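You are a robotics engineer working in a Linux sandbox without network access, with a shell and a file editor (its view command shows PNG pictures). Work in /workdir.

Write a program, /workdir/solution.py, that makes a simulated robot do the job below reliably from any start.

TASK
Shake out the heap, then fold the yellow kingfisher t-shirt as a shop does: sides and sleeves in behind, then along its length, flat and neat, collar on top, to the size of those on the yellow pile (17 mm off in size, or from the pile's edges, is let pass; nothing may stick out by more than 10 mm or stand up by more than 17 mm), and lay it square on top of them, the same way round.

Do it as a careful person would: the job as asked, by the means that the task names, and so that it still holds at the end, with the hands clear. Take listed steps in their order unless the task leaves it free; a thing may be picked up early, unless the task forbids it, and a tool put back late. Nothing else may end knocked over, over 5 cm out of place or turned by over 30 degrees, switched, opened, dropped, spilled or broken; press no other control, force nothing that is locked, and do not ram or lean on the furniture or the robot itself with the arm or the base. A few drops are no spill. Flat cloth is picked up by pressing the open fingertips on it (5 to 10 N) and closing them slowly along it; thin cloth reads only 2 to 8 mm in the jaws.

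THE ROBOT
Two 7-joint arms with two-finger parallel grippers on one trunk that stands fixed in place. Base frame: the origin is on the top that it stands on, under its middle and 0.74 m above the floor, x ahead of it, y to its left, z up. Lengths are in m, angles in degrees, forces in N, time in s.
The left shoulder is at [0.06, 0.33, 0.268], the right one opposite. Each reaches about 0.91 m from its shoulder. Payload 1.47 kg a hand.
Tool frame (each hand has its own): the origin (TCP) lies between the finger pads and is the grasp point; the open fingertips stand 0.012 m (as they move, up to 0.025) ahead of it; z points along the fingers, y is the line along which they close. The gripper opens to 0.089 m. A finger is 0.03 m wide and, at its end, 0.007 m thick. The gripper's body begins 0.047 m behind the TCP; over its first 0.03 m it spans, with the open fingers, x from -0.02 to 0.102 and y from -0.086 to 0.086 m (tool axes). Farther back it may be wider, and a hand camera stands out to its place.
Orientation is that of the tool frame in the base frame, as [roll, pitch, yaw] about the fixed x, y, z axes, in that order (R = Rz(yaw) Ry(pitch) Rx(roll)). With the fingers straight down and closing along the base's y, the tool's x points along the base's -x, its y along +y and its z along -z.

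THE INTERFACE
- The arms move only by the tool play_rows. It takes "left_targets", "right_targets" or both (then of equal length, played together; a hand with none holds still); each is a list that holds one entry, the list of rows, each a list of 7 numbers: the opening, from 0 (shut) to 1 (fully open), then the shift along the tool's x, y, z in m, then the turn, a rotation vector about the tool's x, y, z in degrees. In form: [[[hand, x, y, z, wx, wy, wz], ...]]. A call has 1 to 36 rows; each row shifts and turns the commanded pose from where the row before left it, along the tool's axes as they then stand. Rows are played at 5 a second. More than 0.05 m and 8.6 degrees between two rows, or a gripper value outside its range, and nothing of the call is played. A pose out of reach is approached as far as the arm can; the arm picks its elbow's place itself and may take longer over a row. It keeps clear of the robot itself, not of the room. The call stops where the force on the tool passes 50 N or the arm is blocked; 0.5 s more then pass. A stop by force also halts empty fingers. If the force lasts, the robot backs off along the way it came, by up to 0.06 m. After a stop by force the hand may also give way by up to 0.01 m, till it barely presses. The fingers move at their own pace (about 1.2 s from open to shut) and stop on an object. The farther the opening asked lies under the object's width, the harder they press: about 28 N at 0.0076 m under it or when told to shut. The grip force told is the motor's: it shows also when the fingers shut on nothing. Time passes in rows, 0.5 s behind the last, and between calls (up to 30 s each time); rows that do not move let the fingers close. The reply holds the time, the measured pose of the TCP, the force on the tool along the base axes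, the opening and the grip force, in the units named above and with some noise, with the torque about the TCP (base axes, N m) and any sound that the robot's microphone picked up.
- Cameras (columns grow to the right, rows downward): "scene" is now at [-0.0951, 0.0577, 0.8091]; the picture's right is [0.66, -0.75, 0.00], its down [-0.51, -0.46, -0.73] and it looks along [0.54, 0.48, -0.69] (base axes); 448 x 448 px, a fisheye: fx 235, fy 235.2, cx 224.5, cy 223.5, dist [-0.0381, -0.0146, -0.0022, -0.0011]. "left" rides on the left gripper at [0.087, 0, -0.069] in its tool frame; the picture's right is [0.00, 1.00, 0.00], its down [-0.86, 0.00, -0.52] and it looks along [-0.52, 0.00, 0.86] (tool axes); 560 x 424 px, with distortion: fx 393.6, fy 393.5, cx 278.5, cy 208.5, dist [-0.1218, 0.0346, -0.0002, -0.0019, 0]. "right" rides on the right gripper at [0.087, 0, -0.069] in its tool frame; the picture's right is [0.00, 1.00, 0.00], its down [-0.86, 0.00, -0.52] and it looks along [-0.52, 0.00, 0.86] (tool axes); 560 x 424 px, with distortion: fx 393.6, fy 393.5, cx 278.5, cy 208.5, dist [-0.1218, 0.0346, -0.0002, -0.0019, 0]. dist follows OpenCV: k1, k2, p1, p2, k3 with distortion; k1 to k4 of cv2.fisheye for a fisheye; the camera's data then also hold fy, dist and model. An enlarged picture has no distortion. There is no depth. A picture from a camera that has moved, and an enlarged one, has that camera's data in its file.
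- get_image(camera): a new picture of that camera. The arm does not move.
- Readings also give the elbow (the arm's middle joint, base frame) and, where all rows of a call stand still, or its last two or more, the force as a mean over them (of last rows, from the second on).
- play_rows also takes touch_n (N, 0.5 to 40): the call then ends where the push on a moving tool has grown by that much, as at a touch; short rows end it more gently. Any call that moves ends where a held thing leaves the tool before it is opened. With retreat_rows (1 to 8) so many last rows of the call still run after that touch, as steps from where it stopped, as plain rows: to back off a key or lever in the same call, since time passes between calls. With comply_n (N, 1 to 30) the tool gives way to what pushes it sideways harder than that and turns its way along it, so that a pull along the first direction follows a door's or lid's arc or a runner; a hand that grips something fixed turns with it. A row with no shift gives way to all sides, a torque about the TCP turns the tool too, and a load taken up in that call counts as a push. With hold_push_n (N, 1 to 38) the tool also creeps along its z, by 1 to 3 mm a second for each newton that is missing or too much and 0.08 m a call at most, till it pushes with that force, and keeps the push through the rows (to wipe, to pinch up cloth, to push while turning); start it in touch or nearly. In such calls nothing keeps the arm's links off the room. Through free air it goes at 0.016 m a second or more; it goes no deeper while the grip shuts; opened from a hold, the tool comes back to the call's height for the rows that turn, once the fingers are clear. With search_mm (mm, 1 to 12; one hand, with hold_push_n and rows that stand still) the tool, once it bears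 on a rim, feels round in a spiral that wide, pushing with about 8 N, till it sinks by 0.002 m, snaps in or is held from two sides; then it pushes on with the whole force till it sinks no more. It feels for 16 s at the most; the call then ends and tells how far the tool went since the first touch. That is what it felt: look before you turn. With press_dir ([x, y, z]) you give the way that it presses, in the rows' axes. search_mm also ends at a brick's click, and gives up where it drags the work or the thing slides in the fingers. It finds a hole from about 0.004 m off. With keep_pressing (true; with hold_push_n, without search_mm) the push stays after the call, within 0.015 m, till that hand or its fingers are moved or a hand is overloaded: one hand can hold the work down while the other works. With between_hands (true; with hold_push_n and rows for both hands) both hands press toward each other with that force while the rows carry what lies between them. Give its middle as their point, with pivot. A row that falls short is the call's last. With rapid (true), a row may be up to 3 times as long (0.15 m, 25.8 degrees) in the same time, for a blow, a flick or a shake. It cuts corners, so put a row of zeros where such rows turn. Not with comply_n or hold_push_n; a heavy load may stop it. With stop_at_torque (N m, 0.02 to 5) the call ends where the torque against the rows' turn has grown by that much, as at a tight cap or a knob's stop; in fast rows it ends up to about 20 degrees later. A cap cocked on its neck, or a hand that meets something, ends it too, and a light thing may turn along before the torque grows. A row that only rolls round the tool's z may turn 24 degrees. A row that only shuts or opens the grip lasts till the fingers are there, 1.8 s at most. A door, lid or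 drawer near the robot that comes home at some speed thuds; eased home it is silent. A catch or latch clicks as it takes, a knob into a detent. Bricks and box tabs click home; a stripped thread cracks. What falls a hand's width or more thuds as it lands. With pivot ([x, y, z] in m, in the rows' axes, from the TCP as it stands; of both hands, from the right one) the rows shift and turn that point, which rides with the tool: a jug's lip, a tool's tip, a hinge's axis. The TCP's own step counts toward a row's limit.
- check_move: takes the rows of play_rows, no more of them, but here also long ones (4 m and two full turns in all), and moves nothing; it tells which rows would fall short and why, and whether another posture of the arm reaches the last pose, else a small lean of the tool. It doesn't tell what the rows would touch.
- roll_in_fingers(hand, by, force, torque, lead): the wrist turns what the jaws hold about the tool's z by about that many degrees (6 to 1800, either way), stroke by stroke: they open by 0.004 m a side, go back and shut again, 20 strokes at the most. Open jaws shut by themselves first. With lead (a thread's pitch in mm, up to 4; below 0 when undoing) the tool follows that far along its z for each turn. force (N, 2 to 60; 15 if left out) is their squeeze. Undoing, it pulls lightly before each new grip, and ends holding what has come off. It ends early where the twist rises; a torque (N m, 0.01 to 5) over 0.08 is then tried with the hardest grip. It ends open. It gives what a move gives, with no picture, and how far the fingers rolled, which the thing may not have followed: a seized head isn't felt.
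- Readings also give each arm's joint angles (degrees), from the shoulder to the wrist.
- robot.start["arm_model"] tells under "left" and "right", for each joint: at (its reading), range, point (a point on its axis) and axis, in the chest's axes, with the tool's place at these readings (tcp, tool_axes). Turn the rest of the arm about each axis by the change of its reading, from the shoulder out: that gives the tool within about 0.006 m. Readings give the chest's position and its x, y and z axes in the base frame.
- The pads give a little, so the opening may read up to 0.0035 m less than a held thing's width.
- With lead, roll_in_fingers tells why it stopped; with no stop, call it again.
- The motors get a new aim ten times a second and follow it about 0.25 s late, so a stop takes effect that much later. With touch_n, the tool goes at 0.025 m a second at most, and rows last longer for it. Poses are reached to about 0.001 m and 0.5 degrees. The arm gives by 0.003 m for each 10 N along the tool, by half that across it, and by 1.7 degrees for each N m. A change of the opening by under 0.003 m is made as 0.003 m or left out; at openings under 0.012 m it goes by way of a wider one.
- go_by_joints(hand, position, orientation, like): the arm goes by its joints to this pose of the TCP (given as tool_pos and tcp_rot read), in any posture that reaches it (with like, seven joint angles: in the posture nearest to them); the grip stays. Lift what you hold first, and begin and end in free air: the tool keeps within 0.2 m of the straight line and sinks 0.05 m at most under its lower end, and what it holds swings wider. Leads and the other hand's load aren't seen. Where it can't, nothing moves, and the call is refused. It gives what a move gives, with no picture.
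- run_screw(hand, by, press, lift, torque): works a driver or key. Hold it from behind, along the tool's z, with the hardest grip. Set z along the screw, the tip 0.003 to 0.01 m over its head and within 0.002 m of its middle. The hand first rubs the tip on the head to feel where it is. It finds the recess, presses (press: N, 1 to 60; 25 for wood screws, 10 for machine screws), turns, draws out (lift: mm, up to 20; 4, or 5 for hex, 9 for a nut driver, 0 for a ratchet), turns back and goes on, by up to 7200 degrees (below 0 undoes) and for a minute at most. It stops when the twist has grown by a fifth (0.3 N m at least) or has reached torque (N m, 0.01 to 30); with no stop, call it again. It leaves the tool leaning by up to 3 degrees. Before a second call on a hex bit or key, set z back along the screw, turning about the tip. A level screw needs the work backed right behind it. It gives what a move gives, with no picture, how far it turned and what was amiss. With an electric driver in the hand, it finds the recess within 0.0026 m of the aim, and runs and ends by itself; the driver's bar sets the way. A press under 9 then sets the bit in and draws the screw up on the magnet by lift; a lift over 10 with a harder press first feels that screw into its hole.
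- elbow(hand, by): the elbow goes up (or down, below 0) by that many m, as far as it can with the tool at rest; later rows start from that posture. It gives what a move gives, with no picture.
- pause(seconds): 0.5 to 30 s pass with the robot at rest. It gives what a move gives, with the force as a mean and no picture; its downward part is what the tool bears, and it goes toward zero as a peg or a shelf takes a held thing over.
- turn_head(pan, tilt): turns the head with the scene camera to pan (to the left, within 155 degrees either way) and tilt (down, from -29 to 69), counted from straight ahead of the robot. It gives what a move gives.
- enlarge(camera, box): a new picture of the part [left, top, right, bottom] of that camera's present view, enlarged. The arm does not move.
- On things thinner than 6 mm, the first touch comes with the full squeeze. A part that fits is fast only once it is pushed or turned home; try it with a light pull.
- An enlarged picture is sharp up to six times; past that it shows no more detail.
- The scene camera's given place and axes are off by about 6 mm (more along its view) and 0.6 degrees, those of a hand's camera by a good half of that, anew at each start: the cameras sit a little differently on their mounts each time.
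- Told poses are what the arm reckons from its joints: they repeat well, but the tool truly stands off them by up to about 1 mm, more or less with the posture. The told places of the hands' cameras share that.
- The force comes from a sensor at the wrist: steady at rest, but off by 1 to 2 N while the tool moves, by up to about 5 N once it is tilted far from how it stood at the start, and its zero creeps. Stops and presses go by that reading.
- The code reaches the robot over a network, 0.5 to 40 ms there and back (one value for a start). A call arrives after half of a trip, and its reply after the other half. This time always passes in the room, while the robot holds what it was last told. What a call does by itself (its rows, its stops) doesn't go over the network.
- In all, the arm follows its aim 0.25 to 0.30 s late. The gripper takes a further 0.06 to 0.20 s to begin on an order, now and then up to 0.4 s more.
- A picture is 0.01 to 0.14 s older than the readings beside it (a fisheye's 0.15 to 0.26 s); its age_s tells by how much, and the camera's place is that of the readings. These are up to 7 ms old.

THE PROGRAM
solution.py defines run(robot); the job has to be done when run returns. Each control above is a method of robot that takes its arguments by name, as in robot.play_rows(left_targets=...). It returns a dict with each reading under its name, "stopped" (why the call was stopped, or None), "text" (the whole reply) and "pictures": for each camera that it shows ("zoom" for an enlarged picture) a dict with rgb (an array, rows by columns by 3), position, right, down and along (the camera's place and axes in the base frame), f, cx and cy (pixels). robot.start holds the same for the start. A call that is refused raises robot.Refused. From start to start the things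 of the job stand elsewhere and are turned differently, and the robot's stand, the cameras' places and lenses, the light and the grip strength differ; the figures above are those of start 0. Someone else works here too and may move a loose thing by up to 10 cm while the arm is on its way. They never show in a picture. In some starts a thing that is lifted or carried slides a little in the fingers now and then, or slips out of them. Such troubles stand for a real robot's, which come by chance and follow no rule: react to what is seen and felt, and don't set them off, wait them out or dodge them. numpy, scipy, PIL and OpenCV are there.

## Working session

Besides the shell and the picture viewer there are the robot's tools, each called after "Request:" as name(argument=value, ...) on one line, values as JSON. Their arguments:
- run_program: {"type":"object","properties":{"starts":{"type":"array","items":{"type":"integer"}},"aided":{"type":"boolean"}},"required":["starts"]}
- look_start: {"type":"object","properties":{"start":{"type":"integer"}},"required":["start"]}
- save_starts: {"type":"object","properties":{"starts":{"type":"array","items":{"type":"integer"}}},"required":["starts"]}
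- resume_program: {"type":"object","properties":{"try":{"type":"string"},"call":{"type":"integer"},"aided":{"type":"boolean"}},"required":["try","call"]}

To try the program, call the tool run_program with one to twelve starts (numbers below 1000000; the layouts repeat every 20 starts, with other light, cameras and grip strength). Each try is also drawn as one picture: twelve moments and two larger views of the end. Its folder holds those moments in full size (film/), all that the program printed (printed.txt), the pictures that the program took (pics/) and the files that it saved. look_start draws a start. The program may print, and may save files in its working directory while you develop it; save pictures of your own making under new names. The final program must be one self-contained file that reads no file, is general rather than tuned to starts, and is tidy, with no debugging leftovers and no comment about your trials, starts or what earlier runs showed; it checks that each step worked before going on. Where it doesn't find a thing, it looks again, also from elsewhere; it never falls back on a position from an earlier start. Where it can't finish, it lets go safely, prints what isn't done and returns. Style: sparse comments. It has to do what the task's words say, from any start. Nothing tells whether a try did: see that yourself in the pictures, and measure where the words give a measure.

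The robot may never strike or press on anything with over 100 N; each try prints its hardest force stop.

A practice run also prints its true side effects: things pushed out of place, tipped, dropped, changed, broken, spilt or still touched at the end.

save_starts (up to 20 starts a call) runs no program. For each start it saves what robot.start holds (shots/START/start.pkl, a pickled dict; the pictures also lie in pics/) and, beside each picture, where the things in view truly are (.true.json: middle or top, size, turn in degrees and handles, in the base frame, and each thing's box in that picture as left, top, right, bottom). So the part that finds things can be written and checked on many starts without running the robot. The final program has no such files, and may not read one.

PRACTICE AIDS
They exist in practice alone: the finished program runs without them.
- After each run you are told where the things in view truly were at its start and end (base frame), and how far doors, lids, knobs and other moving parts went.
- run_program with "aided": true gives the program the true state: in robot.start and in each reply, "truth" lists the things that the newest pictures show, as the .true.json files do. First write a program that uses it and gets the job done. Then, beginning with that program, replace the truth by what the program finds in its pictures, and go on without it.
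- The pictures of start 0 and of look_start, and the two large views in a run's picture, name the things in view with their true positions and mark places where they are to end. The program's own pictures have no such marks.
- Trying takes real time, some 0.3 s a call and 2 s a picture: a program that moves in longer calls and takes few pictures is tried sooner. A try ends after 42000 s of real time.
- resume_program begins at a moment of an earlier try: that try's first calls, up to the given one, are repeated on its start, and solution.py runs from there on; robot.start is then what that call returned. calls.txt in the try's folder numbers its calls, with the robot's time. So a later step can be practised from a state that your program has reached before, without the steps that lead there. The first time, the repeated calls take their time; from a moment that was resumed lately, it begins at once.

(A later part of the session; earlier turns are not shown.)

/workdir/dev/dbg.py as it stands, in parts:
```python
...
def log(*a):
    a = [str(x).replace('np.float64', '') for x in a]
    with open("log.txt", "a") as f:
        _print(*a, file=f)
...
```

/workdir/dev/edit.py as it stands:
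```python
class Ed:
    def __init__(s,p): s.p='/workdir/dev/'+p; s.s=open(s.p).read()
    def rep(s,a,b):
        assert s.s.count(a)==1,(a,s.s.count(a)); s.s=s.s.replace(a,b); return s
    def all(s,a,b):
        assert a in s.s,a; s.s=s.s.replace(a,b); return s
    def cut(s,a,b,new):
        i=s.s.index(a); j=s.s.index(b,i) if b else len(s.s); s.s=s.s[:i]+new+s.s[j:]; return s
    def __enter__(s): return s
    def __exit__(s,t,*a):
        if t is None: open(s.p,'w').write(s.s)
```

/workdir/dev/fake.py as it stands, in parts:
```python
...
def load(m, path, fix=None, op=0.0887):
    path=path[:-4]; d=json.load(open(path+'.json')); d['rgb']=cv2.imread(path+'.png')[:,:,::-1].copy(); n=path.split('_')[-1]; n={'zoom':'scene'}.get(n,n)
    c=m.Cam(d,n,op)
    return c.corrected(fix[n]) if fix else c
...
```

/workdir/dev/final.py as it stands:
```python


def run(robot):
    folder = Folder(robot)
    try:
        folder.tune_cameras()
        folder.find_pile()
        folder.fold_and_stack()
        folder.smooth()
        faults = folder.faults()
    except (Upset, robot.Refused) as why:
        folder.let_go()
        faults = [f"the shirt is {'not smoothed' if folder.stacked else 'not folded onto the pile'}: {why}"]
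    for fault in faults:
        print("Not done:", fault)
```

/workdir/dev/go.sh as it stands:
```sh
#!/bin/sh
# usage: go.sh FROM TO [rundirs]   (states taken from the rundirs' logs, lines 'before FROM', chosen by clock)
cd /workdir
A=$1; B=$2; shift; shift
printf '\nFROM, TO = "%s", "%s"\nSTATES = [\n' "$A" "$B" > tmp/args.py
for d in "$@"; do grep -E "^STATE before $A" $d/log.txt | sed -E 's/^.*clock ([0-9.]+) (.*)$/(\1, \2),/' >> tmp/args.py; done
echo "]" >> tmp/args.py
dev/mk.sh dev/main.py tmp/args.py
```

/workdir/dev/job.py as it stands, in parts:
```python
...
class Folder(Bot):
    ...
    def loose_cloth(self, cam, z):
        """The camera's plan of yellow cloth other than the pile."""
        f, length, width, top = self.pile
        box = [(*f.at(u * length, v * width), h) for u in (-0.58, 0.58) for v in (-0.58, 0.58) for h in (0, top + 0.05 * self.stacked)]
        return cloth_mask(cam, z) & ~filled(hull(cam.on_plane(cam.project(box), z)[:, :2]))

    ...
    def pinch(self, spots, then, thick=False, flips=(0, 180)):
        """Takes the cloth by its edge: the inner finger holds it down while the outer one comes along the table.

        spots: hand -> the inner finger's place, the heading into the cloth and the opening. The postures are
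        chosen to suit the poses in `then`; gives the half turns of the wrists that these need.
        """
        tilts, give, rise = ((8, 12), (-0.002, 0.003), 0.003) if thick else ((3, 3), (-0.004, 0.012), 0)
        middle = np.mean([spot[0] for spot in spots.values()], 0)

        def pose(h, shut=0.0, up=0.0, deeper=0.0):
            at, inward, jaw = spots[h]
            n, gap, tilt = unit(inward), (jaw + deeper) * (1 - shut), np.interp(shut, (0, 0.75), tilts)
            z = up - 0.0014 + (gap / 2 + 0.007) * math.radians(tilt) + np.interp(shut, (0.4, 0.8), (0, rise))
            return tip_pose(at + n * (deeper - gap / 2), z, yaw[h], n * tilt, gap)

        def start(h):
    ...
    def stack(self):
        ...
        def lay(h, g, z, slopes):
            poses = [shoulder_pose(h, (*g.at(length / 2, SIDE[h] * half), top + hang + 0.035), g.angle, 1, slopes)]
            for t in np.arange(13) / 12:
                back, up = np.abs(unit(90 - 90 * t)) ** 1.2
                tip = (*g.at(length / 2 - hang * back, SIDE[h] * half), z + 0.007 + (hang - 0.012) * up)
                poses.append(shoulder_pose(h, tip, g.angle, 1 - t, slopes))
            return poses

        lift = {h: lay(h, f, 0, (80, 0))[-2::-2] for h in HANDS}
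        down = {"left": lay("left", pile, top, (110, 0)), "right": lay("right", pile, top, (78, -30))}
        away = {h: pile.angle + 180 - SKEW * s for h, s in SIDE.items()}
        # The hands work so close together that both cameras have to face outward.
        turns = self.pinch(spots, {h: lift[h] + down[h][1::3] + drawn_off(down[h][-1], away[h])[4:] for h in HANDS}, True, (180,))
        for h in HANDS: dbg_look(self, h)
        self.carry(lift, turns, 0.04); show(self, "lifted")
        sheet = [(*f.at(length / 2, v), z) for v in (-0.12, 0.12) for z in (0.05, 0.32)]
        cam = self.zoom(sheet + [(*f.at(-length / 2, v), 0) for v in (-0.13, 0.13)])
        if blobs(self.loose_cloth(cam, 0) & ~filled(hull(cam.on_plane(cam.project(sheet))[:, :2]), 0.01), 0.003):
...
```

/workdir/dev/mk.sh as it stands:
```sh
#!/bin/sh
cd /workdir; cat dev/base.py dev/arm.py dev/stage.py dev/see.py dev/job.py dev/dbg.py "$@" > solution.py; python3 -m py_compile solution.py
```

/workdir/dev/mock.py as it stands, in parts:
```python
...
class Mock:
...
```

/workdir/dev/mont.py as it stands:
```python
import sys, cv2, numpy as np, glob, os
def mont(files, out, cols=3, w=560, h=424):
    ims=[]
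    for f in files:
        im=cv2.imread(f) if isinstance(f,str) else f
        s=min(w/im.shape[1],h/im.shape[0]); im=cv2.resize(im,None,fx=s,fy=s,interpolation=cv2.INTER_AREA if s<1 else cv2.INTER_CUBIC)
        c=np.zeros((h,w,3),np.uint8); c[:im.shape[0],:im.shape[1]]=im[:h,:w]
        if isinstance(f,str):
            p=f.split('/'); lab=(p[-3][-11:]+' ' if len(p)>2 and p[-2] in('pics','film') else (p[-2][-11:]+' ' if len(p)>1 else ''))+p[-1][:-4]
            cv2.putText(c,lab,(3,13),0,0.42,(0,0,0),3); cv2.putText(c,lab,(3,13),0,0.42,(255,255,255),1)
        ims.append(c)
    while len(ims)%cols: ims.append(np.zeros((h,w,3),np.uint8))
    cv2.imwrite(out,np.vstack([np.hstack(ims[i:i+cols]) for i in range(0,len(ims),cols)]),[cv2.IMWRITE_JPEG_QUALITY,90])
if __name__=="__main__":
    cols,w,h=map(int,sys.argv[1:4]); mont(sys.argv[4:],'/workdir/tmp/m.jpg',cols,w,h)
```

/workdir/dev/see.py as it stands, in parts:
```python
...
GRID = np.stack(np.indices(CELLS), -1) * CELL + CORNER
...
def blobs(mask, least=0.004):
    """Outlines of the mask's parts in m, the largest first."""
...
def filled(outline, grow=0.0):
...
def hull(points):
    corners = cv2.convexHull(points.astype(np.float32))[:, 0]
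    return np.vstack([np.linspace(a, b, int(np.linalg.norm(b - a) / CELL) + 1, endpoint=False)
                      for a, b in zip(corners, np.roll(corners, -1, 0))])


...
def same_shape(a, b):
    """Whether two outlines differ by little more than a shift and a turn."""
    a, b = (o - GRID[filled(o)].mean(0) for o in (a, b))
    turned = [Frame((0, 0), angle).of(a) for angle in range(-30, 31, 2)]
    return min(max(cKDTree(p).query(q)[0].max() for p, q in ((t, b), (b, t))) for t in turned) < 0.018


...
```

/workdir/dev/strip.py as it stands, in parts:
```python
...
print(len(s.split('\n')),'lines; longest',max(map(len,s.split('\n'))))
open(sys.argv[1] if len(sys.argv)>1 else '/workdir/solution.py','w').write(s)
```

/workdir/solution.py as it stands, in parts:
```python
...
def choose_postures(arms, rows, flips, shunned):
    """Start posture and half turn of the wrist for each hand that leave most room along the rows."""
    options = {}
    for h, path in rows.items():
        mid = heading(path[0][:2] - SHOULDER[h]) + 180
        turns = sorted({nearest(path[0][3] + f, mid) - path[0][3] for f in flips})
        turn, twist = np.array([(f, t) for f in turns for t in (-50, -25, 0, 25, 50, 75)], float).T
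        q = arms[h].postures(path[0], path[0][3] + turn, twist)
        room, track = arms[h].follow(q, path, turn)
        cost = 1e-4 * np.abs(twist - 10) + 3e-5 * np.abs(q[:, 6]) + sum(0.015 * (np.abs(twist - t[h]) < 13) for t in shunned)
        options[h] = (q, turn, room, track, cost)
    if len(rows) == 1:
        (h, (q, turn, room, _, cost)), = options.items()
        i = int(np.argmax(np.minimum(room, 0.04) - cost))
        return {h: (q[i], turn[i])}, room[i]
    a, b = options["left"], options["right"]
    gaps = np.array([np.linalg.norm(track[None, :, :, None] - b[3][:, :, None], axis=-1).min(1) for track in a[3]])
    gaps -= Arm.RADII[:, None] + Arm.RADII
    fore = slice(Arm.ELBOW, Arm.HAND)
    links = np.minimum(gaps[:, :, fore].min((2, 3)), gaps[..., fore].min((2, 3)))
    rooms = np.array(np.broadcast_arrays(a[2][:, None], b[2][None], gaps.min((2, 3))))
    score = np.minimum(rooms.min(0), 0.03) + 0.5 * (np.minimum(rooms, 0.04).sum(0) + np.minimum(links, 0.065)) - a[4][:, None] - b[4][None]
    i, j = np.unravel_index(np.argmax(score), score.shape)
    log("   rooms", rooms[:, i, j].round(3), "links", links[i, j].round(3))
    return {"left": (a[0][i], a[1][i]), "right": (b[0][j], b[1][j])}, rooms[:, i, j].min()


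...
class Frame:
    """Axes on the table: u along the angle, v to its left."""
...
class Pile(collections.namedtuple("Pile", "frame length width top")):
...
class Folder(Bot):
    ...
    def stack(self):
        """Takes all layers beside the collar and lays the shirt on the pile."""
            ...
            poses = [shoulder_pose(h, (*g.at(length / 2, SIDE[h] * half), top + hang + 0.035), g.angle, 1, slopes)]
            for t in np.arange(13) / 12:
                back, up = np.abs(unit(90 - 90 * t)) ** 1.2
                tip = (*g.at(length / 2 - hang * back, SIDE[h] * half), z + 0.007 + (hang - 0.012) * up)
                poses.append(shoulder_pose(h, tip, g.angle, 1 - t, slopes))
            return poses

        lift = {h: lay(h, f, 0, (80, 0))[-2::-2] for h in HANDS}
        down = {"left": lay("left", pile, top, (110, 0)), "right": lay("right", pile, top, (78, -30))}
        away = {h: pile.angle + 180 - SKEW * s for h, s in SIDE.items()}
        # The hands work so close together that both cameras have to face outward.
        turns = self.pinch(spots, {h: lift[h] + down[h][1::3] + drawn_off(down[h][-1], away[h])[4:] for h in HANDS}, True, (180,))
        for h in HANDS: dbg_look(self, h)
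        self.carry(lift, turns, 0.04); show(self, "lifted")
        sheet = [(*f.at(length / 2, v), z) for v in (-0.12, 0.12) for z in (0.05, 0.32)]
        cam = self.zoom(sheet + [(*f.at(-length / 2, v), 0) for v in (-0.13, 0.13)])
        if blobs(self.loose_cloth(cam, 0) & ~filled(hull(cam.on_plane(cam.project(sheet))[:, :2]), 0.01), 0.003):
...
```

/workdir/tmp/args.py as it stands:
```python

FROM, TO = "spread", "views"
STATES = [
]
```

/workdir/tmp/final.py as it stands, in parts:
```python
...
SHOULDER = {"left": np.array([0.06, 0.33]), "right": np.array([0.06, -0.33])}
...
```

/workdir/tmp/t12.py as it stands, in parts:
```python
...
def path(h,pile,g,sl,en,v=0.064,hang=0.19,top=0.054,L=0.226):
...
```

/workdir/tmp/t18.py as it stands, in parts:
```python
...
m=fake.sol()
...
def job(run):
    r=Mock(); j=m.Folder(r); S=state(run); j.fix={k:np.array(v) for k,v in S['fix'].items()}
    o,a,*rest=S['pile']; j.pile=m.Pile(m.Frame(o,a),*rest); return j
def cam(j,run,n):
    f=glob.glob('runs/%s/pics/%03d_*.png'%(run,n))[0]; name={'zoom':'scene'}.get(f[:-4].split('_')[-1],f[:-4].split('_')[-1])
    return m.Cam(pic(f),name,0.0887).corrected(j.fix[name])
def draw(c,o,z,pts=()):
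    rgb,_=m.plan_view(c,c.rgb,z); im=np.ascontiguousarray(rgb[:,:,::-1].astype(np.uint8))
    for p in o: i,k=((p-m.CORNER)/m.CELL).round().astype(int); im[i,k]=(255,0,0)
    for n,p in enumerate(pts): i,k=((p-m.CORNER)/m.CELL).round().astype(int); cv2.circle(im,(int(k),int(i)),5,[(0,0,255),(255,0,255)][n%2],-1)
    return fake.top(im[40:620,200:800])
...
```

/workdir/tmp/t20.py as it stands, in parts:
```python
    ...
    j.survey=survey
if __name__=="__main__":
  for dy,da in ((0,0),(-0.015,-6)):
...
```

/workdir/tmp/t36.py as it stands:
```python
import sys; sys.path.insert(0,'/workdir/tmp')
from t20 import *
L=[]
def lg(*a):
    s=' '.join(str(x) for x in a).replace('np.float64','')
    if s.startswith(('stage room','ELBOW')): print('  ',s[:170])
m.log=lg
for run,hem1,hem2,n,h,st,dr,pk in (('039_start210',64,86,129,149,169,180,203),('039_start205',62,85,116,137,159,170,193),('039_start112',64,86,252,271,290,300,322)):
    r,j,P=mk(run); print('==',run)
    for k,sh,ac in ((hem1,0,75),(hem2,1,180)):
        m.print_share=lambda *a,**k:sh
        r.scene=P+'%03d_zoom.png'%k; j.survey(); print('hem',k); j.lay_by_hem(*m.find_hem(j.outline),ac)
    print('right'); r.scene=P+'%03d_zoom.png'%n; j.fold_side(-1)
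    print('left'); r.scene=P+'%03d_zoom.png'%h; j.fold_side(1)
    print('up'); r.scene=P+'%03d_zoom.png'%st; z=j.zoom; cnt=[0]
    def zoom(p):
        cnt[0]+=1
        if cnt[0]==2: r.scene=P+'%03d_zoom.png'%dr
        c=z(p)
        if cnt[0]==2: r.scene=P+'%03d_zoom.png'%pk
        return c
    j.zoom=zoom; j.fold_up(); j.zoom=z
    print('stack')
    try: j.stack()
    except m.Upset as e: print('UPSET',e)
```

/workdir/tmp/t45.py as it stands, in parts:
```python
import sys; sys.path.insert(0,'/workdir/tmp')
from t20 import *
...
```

```bash
cd /workdir && cat > tmp/t46.py <<'E'
import sys; sys.path.insert(0,'/workdir/tmp')
import re,types,itertools,multiprocessing as mp
import numpy as np
src=open('/workdir/solution.py').read()
from t20 import *
class Done(Exception): pass
def build(ls,rs,tw):
    s=src.replace('(110, 0)',str(ls)).replace('(78, -30)',str(rs)).replace('(-50, -25, 0, 25, 50, 75)',str(tw))
    mod=types.ModuleType('x'); exec(s,mod.__dict__); mod.show=lambda *a,**k:None; mod.dbg_look=lambda *a:0
    return mod
PK=((0.345,-0.013,-8),(0.345,-0.041,0),(0.348,0.01,0),(0.341,-0.04,-10))
PL=((0.335,0.407,0),(0.34,0.417,14),(0.338,0.41,-9),(0.349,0.413,-7),(0.335,0.426,6),(0.3356,0.391,6.4))
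def one(a):
    mod=build(*a); res=[]
    for pk in PK:
        row=[]
        for pl in PL:
            out=[]
            mod.log=lambda *x: out.append(x[1]) if x[0]=='   rooms' else None
            j=mod.Folder(Mock()); j.pile=mod.Pile(mod.Frame(pl[:2],pl[2]),0.22,0.18,0.047); j.lower_half=0.21
            j.find_pile=lambda:0; j.survey=lambda z=0: None; j.outline=np.array([[0.3,0],[0.4,0],[0.4,0.1]]); j.look_down=lambda *a: None
            mod.folded_shirt=lambda *a: (mod.Frame(pk[:2],pk[2]),0.223,0.185)
            def jumps(p): raise Done
            j.park=lambda *a: None; j.jumps=jumps
            try: j.stack()
            except (Done,mod.Upset): pass
            row.append(out[0])
        res.append(row)
    return a,np.array(res)
if __name__=='__main__':
    T0=(-50,-25,0,25,50,75); T1=(-50,-37,-25,-12,0,12,25,50,75)
    opts=[((110,0),(78,-30),T1),((110,0),(78,-20),T0),((110,0),(78,-10),T0),((110,0),(78,-20),T1),((110,0),(78,-10),T1),((110,0),(78,0),T1),((110,10),(78,-10),T1),((110,10),(78,0),T1),((110,20),(78,0),T1)]
    with mp.Pool(4) as p:
        for a,r in p.imap(one,opts):
            print(a[0],a[1],len(a[2]))
            for k,n in enumerate(('L','R','gap')): print('   ',n,(r[...,k].min(0)*1000).round().astype(int).tolist())
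E
nproc; time python3 tmp/t46.py
```

```text
2
(110, 0) (78, -30) 9
    L [9, 9, 9, 10, 9, 12]
    R [-5, 9, -23, -14, 9, 9]
    gap [21, 47, 8, 21, 31, 38]
(110, 0) (78, -20) 6
    L [14, 5, 14, 14, 9, 12]
    R [6, 7, -13, -4, 7, 7]
    gap [21, 43, 8, 21, 31, 38]
(110, 0) (78, -10) 6
    L [14, 4, 9, 14, 9, 12]
    R [4, -73, 5, 6, -160, 7]
    gap [21, 47, 8, 21, 31, 38]
(110, 0) (78, -20) 9
    L [14, 9, 9, 10, 9, 10]
    R [6, 9, -1, 8, 7, 7]
    gap [21, 47, 8, 21, 31, 38]
(110, 0) (78, -10) 9
    L [14, 9, 10, 10, 9, 12]
    R [5, -68, 5, 6, -160, 7]
    gap [21, 47, 8, 21, 31, 38]
(110, 0) (78, 0) 9
    L [14, 9, 9, 10, 9, 9]
    R [7, -466, 5, 5, -262, -188]
    gap [21, 47, 8, 21, 31, 38]
(110, 10) (78, -10) 9
    L [14, 9, 10, 10, 14, 14]
    R [5, -68, 5, 3, -159, 7]
    gap [21, 47, 8, 21, 31, 38]
(110, 10) (78, 0) 9
    L [14, 9, 10, 10, 9, 14]
    R [7, -466, 5, 5, -262, -187]
    gap [21, 47, 11, 21, 31, 38]
(110, 20) (78, 0) 9
    L [14, 14, 10, 14, 14, 14]
    R [7, -466, 5, 5, -262, -187]
    gap [21, 47, 10, 21, 31, 38]
real	0m13.846s
user	0m24.506s
sys	0m0.302s
```

```bash
cd /workdir && python3 - <<'E'
import json,glob
for i in range(20):
    fs=glob.glob('shots/%d/**/*scene*.true.json'%i,recursive=True)
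    t=json.load(open(fs[0]))
    t=t if isinstance(t,list) else t.get('things',t)
    p=[x for x in t if x['name'].startswith('folded')]
    p=max(p,key=lambda x:x['centre'][2])
    print((round(p['centre'][0],3),round(p['centre'][1],3),round(p['yaw']-90,1)),end=',')
E
```

```text
(0.368, 0.393, -4.0),(0.341, 0.427, 6.0),(0.366, 0.402, 5.0),(0.34, 0.417, 14.0),(0.34, 0.399, -6.0),(0.339, 0.43, 5.0),(0.358, 0.394, -4.0),(0.362, 0.412, 0.0),(0.351, 0.397, -3.0),(0.334, 0.427, 6.0),(0.334, 0.391, -6.0),(0.334, 0.404, -1.0),(0.358, 0.388, -2.0),(0.338, 0.424, 4.0),(0.337, 0.412, -9.0),(0.354, 0.395, 5.0),(0.35, 0.413, -7.0),(0.337, 0.408, 1.0),(0.335, 0.392, 7.0),(0.339, 0.413, 1.0),
```

```bash
cd /workdir && python3 - <<'E'
import sys; sys.path.insert(0,'dev')
from edit import Ed
with Ed('job.py') as e:
    e.rep("""lay("right", pile, top, (78, -30))}""","""lay("right", pile, top, (78, np.interp(pile.angle, (-9, 7), (-12, -28))))}""")
E
dev/go.sh spread views >/dev/null
cat > tmp/t46b.py <<'E'
import sys; sys.path.insert(0,'/workdir/tmp')
import t46, numpy as np, multiprocessing as mp
t46.PL=((0.368, 0.393, -4.0),(0.341, 0.427, 6.0),(0.366, 0.402, 5.0),(0.34, 0.417, 14.0),(0.34, 0.399, -6.0),(0.339, 0.43, 5.0),(0.358, 0.394, -4.0),(0.362, 0.412, 0.0),(0.351, 0.397, -3.0),(0.334, 0.427, 6.0),(0.334, 0.391, -6.0),(0.334, 0.404, -1.0),(0.358, 0.388, -2.0),(0.338, 0.424, 4.0),(0.337, 0.412, -9.0),(0.354, 0.395, 5.0),(0.35, 0.413, -7.0),(0.337, 0.408, 1.0),(0.335, 0.392, 7.0),(0.339, 0.413, 1.0),(0.36,0.43,-9),(0.37,0.43,0),(0.37,0.43,14))
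t46.PK=((0.345,-0.013,-8),(0.345,-0.041,0),(0.348,0.01,0),(0.341,-0.04,-10),(0.345,0,5))
T0=(-50,-25,0,25,50,75); T1=(-50,-37,-25,-12,0,12,25,50,75)
with mp.Pool(2) as p:
    for a,r in p.imap(t46.one,[((110,0),(78,-30),T0),((110,0),(78,-30),T1)]):
        print(a[0],a[1],len(a[2]))
        for k,n in enumerate(('L','R','gap')): print('   ',n,(r[...,k].min(0)*1000).round().astype(int).tolist())
E
time python3 tmp/t46b.py
```

```text
(110, 0) (78, -30) 6
    L [14, 13, 14, 5, 14, 13, 14, 14, 14, 8, 14, 14, 14, 14, 9, 14, 14, 14, 9, 14, 14, 14, 14]
    R [6, 6, 6, 7, 5, 6, 6, 6, 6, 6, 3, 6, 6, 6, 2, 6, 6, 6, 6, 6, -3, 6, 7]
    gap [43, 37, 47, 43, 17, 33, 37, 46, 33, 30, 12, 19, 43, 30, 7, 47, 22, 25, 39, 27, 23, 40, 47]
(110, 0) (78, -30) 9
    L [14, 13, 14, 9, 10, 13, 14, 14, 14, 9, 14, 14, 14, 14, 9, 14, 10, 14, 9, 14, 14, 14, 14]
    R [8, 5, 8, 8, 5, 5, 6, 5, 7, 5, 3, 6, 6, 5, 4, 8, 7, 5, 8, 5, -3, 5, 8]
    gap [46, 37, 47, 47, 17, 33, 37, 46, 33, 30, 12, 19, 43, 30, 7, 47, 22, 25, 39, 27, 30, 47, 47]
real	0m13.452s
user	0m24.149s
sys	0m0.159s
```

```bash
cd /workdir && ls runs/042_start417/pics | grep png | tail -32 | tr '\n' ' '; sed -n 262,292p runs/042_start417/log.txt | cut -c1-200; grep -n "" runs/042_start417/calls.txt | sed -n 215,250p | cut -c1-150
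```

```text
196_left.png 201_zoom.png 203_left.png 204_right.png 208_scene.png 213_scene.png 214_zoom.png 215_scene.png 216_zoom.png 218_left.png 223_zoom.png 225_left.png 226_right.png 233_zoom.png 240_scene.png 241_zoom.png 245_zoom.png 247_left.png 248_right.png 252_zoom.png 259_scene.png 260_zoom.png 262_left.png 267_zoom.png 269_left.png 270_right.png 277_zoom.png 283_scene.png 284_zoom.png 286_left.png 291_zoom.png 293_scene.png right_elbow: [0.057, -0.29, 0.563]
left joints allow a turn about the tool's z of: [350.0, -30.0]
right joints allow a turn about the tool's z of: [180.0, -150.0]
chest position: [0.0, -0.0002, 0.2681]
chest axes: [[1.0, 0.0, 0.0001], [0.0, 1.0, 0.0], [-0.0001, 0.0, 1.0]]
head pan, tilt: [0.1, 62.1]
stops so far: 2, the hardest at 73 N
stopped in row 4 (right hand): the force on the tool passed its limit at 73 N (the readings are from after the stop) (hand on the other arm); the commanded pose is now the measured one
UPSET in stack a move ended early (stopped in row 4 (right hand): the force on the tool passed its limit at 73 N (the readings are from after the stop) (hand on the other arm); the commanded pose is n
## upset t=311.9 real=1792 stop=stopped in row 4 (right hand): the force on the tool passed its limit at 73 N (the readings are from after the stop) (hand on the other arm); the commanded pose is now 
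    l [0.2751, 0.0688, 0.0305] [244.0, 10.0, -6.0] F [0.8, 1.0, 6.3] op 0.0059 10.9 elb 0.101 [104.0, -2.9, -59.2, 162.9, -37.7, 8.8, 145.5]
    r [0.249, -0.072, 0.0287] [281.0, 9.0, 2.0] F [-1.5, 0.4, 4.6] op 0.0361 0.0 elb 0.057 [6.9, -6.2, 50.0, 165.3, -9.3, 11.9, -35.4]
    T [[0.273, -0.005, 0.009], [0.265, 0.031, 0.014], [0.343, -0.022, 0.019], [0.354, 0.043, 0.021]] neck [0.243, 0.002, 0.018] open 0.26 top 0.033
wood scene 0.063
## survey t=321.0 real=1859 
    l [0.4003, 0.4702, 0.3005] [180.0, 0.0, 0.0] F [0.1, 0.2, 0.2] op 0.0316 0.1 elb 0.0039 
    r [0.4002, -0.4696, 0.2998] [180.0, 0.0, 0.0] F [0.2, 0.2, 0.2] op 0.0319 0.0 elb 0.0042 
    T [[0.275, -0.007, 0.009], [0.261, 0.03, 0.01], [0.346, -0.024, 0.02], [0.357, 0.042, 0.023]] neck [0.239, 0.001, 0.006] open 0.27 top 0.035
STATE before spread clock 321.0 {'fix': {'scene': [-0.011212, 0.006899, -0.004225, -0.000213, 0.002269, 0.003809], 'left': [-0.001561, -0.002171, 0.000986, -0.004415, 0.00342, 0.008855], 'right': [0.0
wood scene 0.065
## survey t=321.0 real=1861 
    l [0.4003, 0.4702, 0.3005] [180.0, 0.0, 0.0] F [0.1, 0.2, 0.2] op 0.0316 0.1 elb 0.0039 
    r [0.4002, -0.4696, 0.2998] [180.0, 0.0, 0.0] F [0.2, 0.2, 0.2] op 0.0319 0.0 elb 0.0042 
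    T [[0.275, -0.007, 0.009], [0.261, 0.03, 0.01], [0.346, -0.024, 0.02], [0.357, 0.042, 0.023]] neck [0.239, 0.001, 0.006] open 0.27 top 0.035
flat? [0.2409 0.0057] -10.1 0.1879 0.2212 0.0937
hem misfit 0.26
stage room 0.100 {'left': ([36.0, -20.0, 0.0, 118.0, 17.0, 71.0, -58.0], (0.0))}
   rooms [0.037 0.015 0.102] links 0.102
stage room 0.015 {'left': ([35.0, 8.0, 0.0, 120.0, -0.0, 51.0, -23.0], (0.0)), 'right': ([80.0, -29.0, -25.0, 155.0, -15.0, 52.0, -60.0], (179.99999999999997))}
## pressed t=335.4 real=1887 
    l [0.46, 0.0534, 0.03] [122.0, -7.0, -4.0] F [-1.0, 0.8, 6.7] op 0.0319 1.3 elb 0.2031 
215:215 366.6 s get_image
216:216 366.7 s get_image
217:217 369.0 s play_rows
218:218 372.4 s play_rows
219:219 374.9 s play_rows
220:220 374.9 s enlarge
221:221 379.7 s play_rows
222:222 381.5 s play_rows
223:223 384.2 s play_rows
224:224 386.5 s go_by_joints
225:225 390.1 s go_by_joints
226:226 390.1 s get_image
227:227 390.5 s enlarge
228:228 392.8 s go_by_joints
229:229 392.9 s get_image
230:230 395.8 s go_by_joints
231:231 398.2 s go_by_joints
232:232 400.6 s go_by_joints
233:233 401.8 s play_rows
234:234 401.8 s enlarge
235:235 403.2 s play_rows
236:236 403.3 s get_image
237:237 403.3 s get_image
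238:238 405.6 s play_rows
239:239 410.2 s play_rows
240:240 411.7 s play_rows
241:241 412.5 s play_rows
242:242 414.8 s play_rows
243:243 414.9 s enlarge
244:244 419.8 s play_rows
245:245 421.6 s play_rows
246:246 424.1 s play_rows
247:247 426.5 s go_by_joints
248:248 428.3 s go_by_joints
249:249 428.3 s get_image
250:250 428.6 s enlarge
```

```bash
cd /workdir && cat > tmp/t47.py <<'E'
exec(open('tmp/t18.py').read().split('if __name__')[0])
run='042_start417'; j=job(run)
a=m.blobs(j.loose_cloth(cam(j,run,194),0.01))[0] if glob.glob('runs/%s/pics/194_zoom.png'%run) else None
print(sorted(os.path.basename(f) for f in glob.glob('runs/%s/pics/19*.png'%run)))
b=m.blobs(j.loose_cloth(cam(j,run,214),0.005))[0]
print(m.same_shape(a,b))
ims=[draw(cam(j,run,194),a,0.01)[40:320,260:520],draw(cam(j,run,214),b,0.005)[40:320,260:520]]
mont.mont(ims,'tmp/m.jpg',2,520,560)
E
sed -i '1a import os' tmp/t47.py; ls runs/042_start417/pics | grep "^19.*png"; python3 tmp/t47.py
```

```text
191_left.png
193_scene.png
194_zoom.png
196_left.png
['191_left.png', '193_scene.png', '194_zoom.png', '196_left.png']
False
```

View /workdir/tmp/m.jpg

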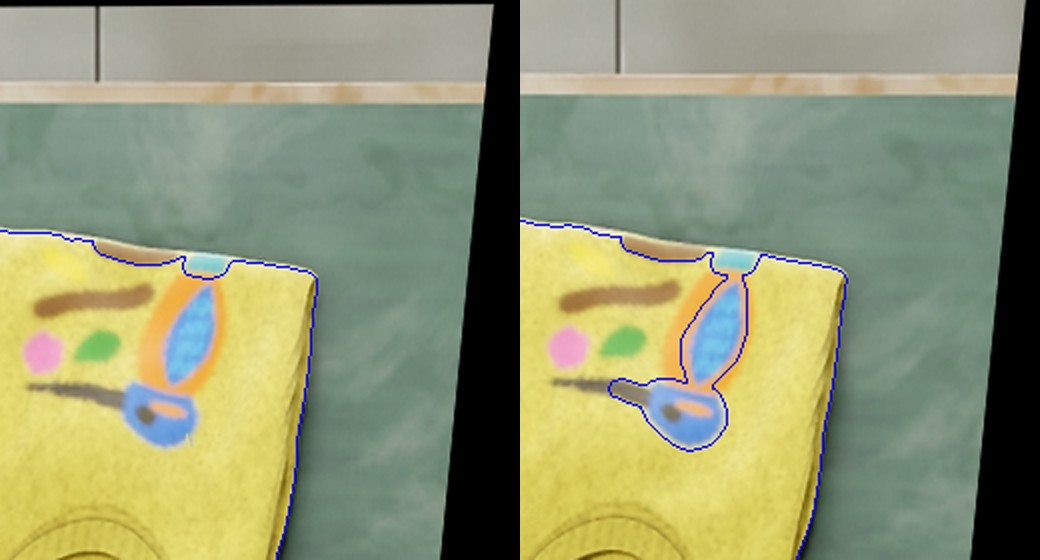

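```bash
cd /workdir && python3 - <<'E'
import sys; sys.path.insert(0,'dev')
from edit import Ed
with Ed('see.py') as e:
    e.rep("""    a, b = (o - GRID[filled(o)].mean(0) for o in (a, b))
""","""    a, b = (o - GRID[filled(o)].mean(0) for o in (hull(a), hull(b)))
""")
E
dev/go.sh spread views >/dev/null; python3 tmp/t47.py
python3 - <<'E'
import re,glob,numpy as np
for f in sorted(glob.glob('runs/04[012]_*/log.txt')+glob.glob('runs/039_*/log.txt')):
    L=open(f).read().split('\n')
    step=''; pr=None; st=''
    def rd(i):
        return [(np.array(eval(re.search(r' (\[.*?\])',L[i+k]).group(1))),eval(re.search(r'F (\[.*?\])',L[i+k]).group(1)),re.search(r'op (\S+ \S+)',L[i+k]).group(1),re.search(r'elb \S+ ?(.*)',L[i+k]).group(1)) for k in (1,2)]
    for i,l in enumerate(L):
        if l.startswith('STATE before'): step=l.split()[2]
        if l.startswith('## pressed'): pr=rd(i); st=''
        if l.startswith('stopped in'): st=l[:75]
        if l.startswith('## shut') and step!='stack':
            sh=rd(i)
            for k,s in enumerate((0.33,-0.33)):
                r=np.hypot(sh[k][0][0]-0.06,sh[k][0][1]-s)
                if r<0.29 or st: print(f[5:17],step,'lr'[k],'r %.3f'%r,'pressed z %.4f F %.1f'%(pr[k][0][2],pr[k][1][2]),'shut z %.4f F %.1f'%(sh[k][0][2],sh[k][1][2]),sh[k][2],sh[k][3],st)
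E
```

```text
['191_left.png', '193_scene.png', '194_zoom.png', '196_left.png']
True
039_start112 spread l r 0.240 pressed z 0.0258 F 6.4 shut z 0.0265 F 4.1 0.0024 27.3 [34.7, -18.9, 28.8, 176.1, 30.5, 20.3, 32.7] 
039_start112 spread l r 0.248 pressed z 0.0260 F 2.6 shut z 0.0269 F 4.2 0.0027 27.4 [34.0, -17.4, 31.4, 174.4, 30.5, 20.4, 35.6] 
039_start112 spread l r 0.284 pressed z 0.0269 F 10.3 shut z 0.0270 F 8.0 0.0032 28.2 [119.7, -17.5, -69.3, 166.1, -36.5, 23.3, 56.1] 
039_start112 spread l r 0.250 pressed z 0.0276 F 4.8 shut z 0.0277 F 6.3 0.0027 21.7 [103.5, -40.8, -84.7, 164.9, -51.1, 42.1, 2.5] 
039_start112 spread l r 0.244 pressed z 0.0260 F 3.5 shut z 0.0264 F 9.1 0.0024 6.9 [34.1, -18.1, 29.0, 175.7, 30.9, 19.6, 31.4] 
039_start204 spread l r 0.244 pressed z 0.0259 F 2.9 shut z 0.0260 F 25.4 0.002 23.9 [34.5, -17.9, 29.2, 175.8, 31.9, 19.2, 32.6] 
039_start204 spread l r 0.263 pressed z 0.0273 F 15.7 shut z 0.0276 F 3.9 0.002 14.4 [116.5, -20.3, -61.6, 169.6, -38.5, 24.5, 54.0] 
039_start204 spread l r 0.269 pressed z 0.0275 F 5.1 shut z 0.0268 F 4.0 0.0024 19.3 [100.4, -14.4, -41.2, 171.2, -60.3, 19.1, 3.5] 
039_start204 spread r r 0.257 pressed z 0.0286 F 6.8 shut z 0.0291 F 4.5 0.0036 18.0 [42.0, -11.1, -11.9, 168.1, 19.2, 28.2, -37.6] 
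039_start204 spread l r 0.264 pressed z 0.0265 F 4.5 shut z 0.0273 F 10.7 0.0028 6.9 [103.3, -35.8, -80.7, 166.5, -61.4, 37.1, 49.4] 
039_start204 spread r r 0.263 pressed z 0.0276 F 9.1 shut z 0.0285 F 14.1 0.0032 27.9 [101.3, -32.7, -77.6, 167.4, -58.3, 34.4, 62.1] 
039_start204 spread r r 0.194 pressed z 0.0258 F 4.9 shut z 0.0246 F 6.3 0.0 22.7 [72.3, -66.7, -81.7, 175.6, -77.2, 67.9, -11.2] 
039_start204 spread r r 0.189 pressed z 0.0262 F 2.9 shut z 0.0263 F 10.5 0.0 22.4 [70.5, -67.1, -80.7, 176.8, -76.4, 67.8, -12.1] 
039_start204 spread r r 0.185 pressed z 0.0258 F 2.2 shut z 0.0268 F 12.7 0.0013 27.6 [69.3, -67.4, -79.9, 177.8, -76.0, 68.0, -11.9] 
039_start204 spread l r 0.253 pressed z 0.0272 F 3.5 shut z 0.0268 F 5.8 0.0028 19.4 [95.7, -42.4, -85.3, 167.9, -58.3, 37.4, 30.3] 
039_start204 spread r r 0.263 pressed z 0.0278 F 9.0 shut z 0.0288 F 11.6 0.0024 15.3 [75.0, -13.8, -20.3, 172.0, -20.5, 19.8, -16.6] 
039_start204 spread l r 0.249 pressed z 0.0261 F 6.1 shut z 0.0267 F 10.5 0.0028 9.5 [92.0, -35.5, -77.2, 168.5, -59.3, 37.9, 26.6] 
039_start204 spread r r 0.276 pressed z 0.0275 F 9.5 shut z 0.0281 F 8.8 0.0036 20.3 [14.9, -11.0, 31.7, 168.2, 23.4, 21.8, -6.9] 
039_start204 spread l r 0.257 pressed z 0.0272 F 2.8 shut z 0.0262 F 4.6 0.0024 27.9 [104.2, -39.2, -85.5, 166.7, -53.7, 35.6, 24.5] 
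039_start204 spread r r 0.252 pressed z 0.0277 F 4.5 shut z 0.0271 F 1.7 0.0024 18.9 [96.2, -41.8, -85.1, 166.9, -55.4, 38.9, 21.6] 
039_start204 spread l r 0.267 pressed z 0.0273 F 4.8 shut z 0.0267 F 4.8 0.0032 12.3 [107.0, -34.7, -84.7, 166.7, -50.0, 30.8, 29.6] 
039_start204 spread r r 0.281 pressed z 0.0273 F 5.1 shut z 0.0280 F 5.1 0.0032 23.3 [45.1, -5.5, -7.4, 162.2, 19.6, 30.1, -44.7] 
039_start205 spread l r 0.245 pressed z 0.0262 F 3.3 shut z 0.0260 F 22.8 0.0022 27.4 [34.9, -17.7, 29.8, 175.4, 32.0, 19.5, 34.9] 
039_start210 spread l r 0.244 pressed z 0.0261 F 7.4 shut z 0.0267 F 6.5 0.002 28.1 [33.4, -17.9, 28.8, 175.2, 30.0, 20.4, 32.5] 
040_start302 spread l r 0.220 pressed z 0.0256 F 3.7 shut z 0.0259 F 10.9 0.0028 21.9 [56.6, -23.3, 23.7, 180.0, 17.2, 21.2, 149.9] 
040_start302 spread r r 0.178 pressed z 0.0309 F 0.3 shut z 0.0311 F 1.2 0.0017 21.8 [124.5, -98.4, -87.8, 180.9, -89.8, 100.4, 38.0] 
040_start302 spread r r 0.285 pressed z 0.0285 F 9.7 shut z 0.0300 F 15.1 0.0025 14.4 [9.9, -10.8, 32.6, 168.5, 21.1, 18.6, 50.4] 
040_start302 spread r r 0.275 pressed z 0.0270 F 6.9 shut z 0.0278 F 6.3 0.0067 6.1 [62.9, -11.6, -27.9, 169.9, -22.9, 19.0, -32.2] 
040_start302 spread r r 0.271 pressed z 0.0285 F 13.7 shut z 0.0300 F 4.6 0.0081 3.2 [62.7, -13.5, -29.5, 171.2, -18.3, 18.5, 83.5] 
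040_start302 spread l r 0.297 pressed z 0.0283 F 4.7 shut z 0.0293 F 4.9 0.0028 21.7 [31.3, -3.8, -7.4, 160.4, 23.1, 28.6, -36.8] stopped in row 6 (right hand): the force on the tool passed its limit at 66
040_start302 spread r r 0.301 pressed z 0.0275 F 3.7 shut z 0.0293 F 1.4 0.0045 4.9 [64.2, -7.6, -15.8, 170.2, -40.1, 7.0, -37.6] stopped in row 6 (right hand): the force on the tool passed its limit at 66
040_start304 spread l r 0.250 pressed z 0.0263 F 2.5 shut z 0.0264 F 6.4 0.0025 5.2 [33.0, -16.9, 30.7, 174.6, 30.0, 19.2, 35.2] 
040_start308 spread r r 0.280 pressed z 0.0293 F 11.0 shut z 0.0307 F 8.8 0.008 3.0 [12.2, -12.3, 32.3, 169.7, 23.2, 18.6, 48.7] 
040_start308 spread r r 0.265 pressed z 0.0292 F 7.8 shut z 0.0295 F 7.3 0.002 16.2 [52.7, -15.0, -18.7, 175.0, 22.3, 13.3, 12.7] 
040_start308 spread r r 0.284 pressed z 0.0298 F 15.0 shut z 0.0297 F 7.4 0.0043 28.1 [9.6, -11.2, 34.8, 168.7, 19.3, 18.4, 73.9] 
040_start308 spread l r 0.272 pressed z 0.0282 F 4.3 shut z 0.0284 F 6.3 0.0028 12.0 [45.3, -11.6, -15.3, 170.6, 27.4, 19.0, -11.6] 
040_start308 spread r r 0.277 pressed z 0.0279 F 2.4 shut z 0.0286 F 1.3 0.0036 5.4 [51.6, -11.5, -13.6, 174.1, -46.0, 7.5, -31.9] 
040_start308 spread r r 0.280 pressed z 0.0304 F 12.3 shut z 0.0296 F 12.5 0.0188 19.6 [7.6, -11.6, 33.2, 169.0, 21.6, 19.1, 54.9] 
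040_start308 spread r r 0.261 pressed z 0.0269 F 7.1 shut z 0.0276 F 13.4 0.0043 27.6 [56.2, -14.7, -28.1, 172.8, -26.9, 18.7, -33.8] 
041_start401 spread l r 0.247 pressed z 0.0259 F 2.7 shut z 0.0267 F 7.1 0.0025 27.7 [34.1, -17.7, 29.8, 175.2, 31.3, 19.5, 32.7] 
041_start409 spread l r 0.252 pressed z 0.0260 F 5.6 shut z 0.0267 F 3.8 0.0026 9.1 [32.3, -16.4, 30.6, 173.9, 29.5, 19.8, 35.3] 
041_start413 spread l r 0.242 pressed z 0.0261 F 2.9 shut z 0.0266 F 7.5 0.0026 10.5 [33.8, -18.6, 29.7, 175.7, 30.6, 20.3, 34.8] stopped in row 6 (left hand): the force on the tool passed its limit at 50 
041_start413 spread r r 0.636 pressed z 0.0262 F 1.8 shut z 0.0267 F 4.6 0.0036 27.7 [47.5, 47.3, -0.1, 81.3, -2.5, 53.2, 47.8] stopped in row 6 (left hand): the force on the tool passed its limit at 50 
042_start407 spread l r 0.259 pressed z 0.0259 F 2.9 shut z 0.0260 F 23.5 0.0024 23.6 [31.9, -14.7, 31.0, 173.0, 28.8, 18.4, 34.8] 
042_start415 spread l r 0.252 pressed z 0.0257 F 1.9 shut z 0.0259 F 16.4 0.0029 15.8 [32.1, -16.1, 30.5, 174.0, 29.2, 19.2, 33.9] stopped in row 7 (left hand): the force on the tool passed its limit at 53 
042_start415 spread r r 0.629 pressed z 0.0265 F 4.8 shut z 0.0273 F 4.3 0.0024 7.2 [46.4, 46.0, -0.1, 83.4, -2.7, 52.6, 48.3] stopped in row 7 (left hand): the force on the tool passed its limit at 53 
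042_start417 spread l r 0.265 pressed z 0.0262 F 3.6 shut z 0.0264 F 16.5 0.0025 7.8 [29.9, -13.5, 32.5, 171.6, 26.8, 18.7, 37.8] 
042_start417 spread r r 0.279 pressed z 0.0292 F 12.4 shut z 0.0305 F 11.0 0.0025 12.1 [12.3, -11.2, 31.2, 167.8, 23.6, 22.0, -5.6] 
042_start418 spread l r 0.258 pressed z 0.0261 F 2.4 shut z 0.0261 F 19.7 0.0024 17.4 [30.9, -14.8, 30.6, 172.8, 28.0, 19.2, 34.4] 
```

```bash
cd /workdir && python3 - <<'E'
import sys; sys.path.insert(0,'dev')
from edit import Ed
with Ed('job.py') as e:
    e.rep("""        tilts, give, rise = ((8, 12), (-0.002, 0.003), 0.003) if thick else ((3, 3), (-0.004, 0.012), 0)
""","""        tilts, give = ((8, 12), (-0.002, 0.003)) if thick else ((3, 3), (-0.004, 0.012))
        # Cloth wedges under the tips as they meet, and near its base an arm hardly gives.
        rise = {h: 0.003 if thick else 0.0012 * (np.linalg.norm(spots[h][0] - SHOULDER[h]) < 0.31) for h in spots}
""")
    e.rep("np.interp(shut, (0.4, 0.8), (0, rise))","np.interp(shut, (0.4, 0.8), (0, rise[h]))")
E
dev/go.sh spread views >/dev/null; cp dev/job.py tmp/job_043.py; python3 tmp/t36.py 2>&1 | tail -30; python3 dev/strip.py tmp/final.py
```

```text
hem 85
   stage room -0.002 {'left': ([28.0, -41.0, 25.0, 162.0, 19.0, 57.0, 38.0], (-180.0)), 'right': ([48.0, 39.0, 0.0, 74.0, 0.0, 67.0, 47.0], (0.0))}
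right
   stage room 0.019 {'left': ([0.0, 23.0, 75.0, 121.0, -27.0, 56.0, 99.0], (0.0)), 'right': ([44.0, -12.0, -25.0, 142.0, -7.0, 49.0, 17.0], (0.0))}
left
   stage room 0.012 {'left': ([47.0, -11.0, -25.0, 141.0, -6.0, 49.0, 21.0], (0.0)), 'right': ([0.0, 23.0, 75.0, 121.0, -27.0, 56.0, 89.0], (0.0))}
up
   stage room 0.015 {'left': ([-20.0, 22.0, 50.0, 111.0, -20.0, 56.0, 130.0], (0.0)), 'right': ([-22.0, 20.0, 50.0, 113.0, -19.0, 55.0, 126.0], (0.0))}
   stage room 0.070 {'right': ([42.0, 11.0, 0.0, 117.0, -0.0, 52.0, 46.0], (0.0))}
stack
   stage room 0.100 {'left': ([35.0, -26.0, 0.0, 122.0, 17.0, 73.0, -58.0], (0.0))}
   stage room 0.012 {'left': ([74.0, -35.0, -25.0, 159.0, -17.0, 54.0, 133.0], (180.0)), 'right': ([51.0, -33.0, 0.0, 160.0, -0.0, 53.0, 126.0], (-180.0))}
UPSET the fingers did not catch all layers
== 039_start112
hem 64
   stage room 0.012 {'left': ([13.0, -21.0, 25.0, 150.0, 11.0, 50.0, -58.0], (-180.0)), 'right': ([30.0, -24.0, 0.0, 154.0, -0.0, 50.0, -63.0], (180.00000000000003))}
   ! right t=11.9 [0.21 0.04 0.09] elbow 0.085 miss 0.005 [ -6.  11.  75. 137. -17.  46.  82.]
hem 86
   stage room -0.003 {'left': ([28.0, -41.0, 25.0, 162.0, 19.0, 57.0, 37.0], (-180.0)), 'right': ([31.0, 41.0, 25.0, 75.0, -17.0, 68.0, 58.0], (0.0))}
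right
   stage room 0.033 {'left': ([0.0, 23.0, 75.0, 121.0, -27.0, 56.0, 106.0], (0.0)), 'right': ([35.0, -22.0, -25.0, 151.0, -12.0, 50.0, 54.0], (0.0))}
left
   stage room 0.012 {'left': ([46.0, -9.0, -25.0, 140.0, -5.0, 49.0, 49.0], (0.0)), 'right': ([0.0, 23.0, 75.0, 121.0, -27.0, 56.0, 97.0], (0.0))}
up
   stage room 0.012 {'left': ([-13.0, 30.0, 50.0, 102.0, -26.0, 60.0, 132.0], (0.0)), 'right': ([-29.0, 7.0, 50.0, 125.0, -7.0, 51.0, 120.0], (0.0))}
   stage room 0.065 {'right': ([42.0, 7.0, 0.0, 121.0, -0.0, 51.0, 50.0], (0.0))}
stack
   stage room 0.100 {'left': ([38.0, -27.0, 0.0, 123.0, 16.0, 72.0, -55.0], (0.0))}
   stage room 0.016 {'left': ([101.0, -49.0, -50.0, 157.0, -40.0, 65.0, 146.0], (180.0)), 'right': ([54.0, -35.0, 0.0, 161.0, -0.0, 53.0, 135.0], (-180.0))}
UPSET the fingers did not catch all layers
1199 lines; longest 148
```

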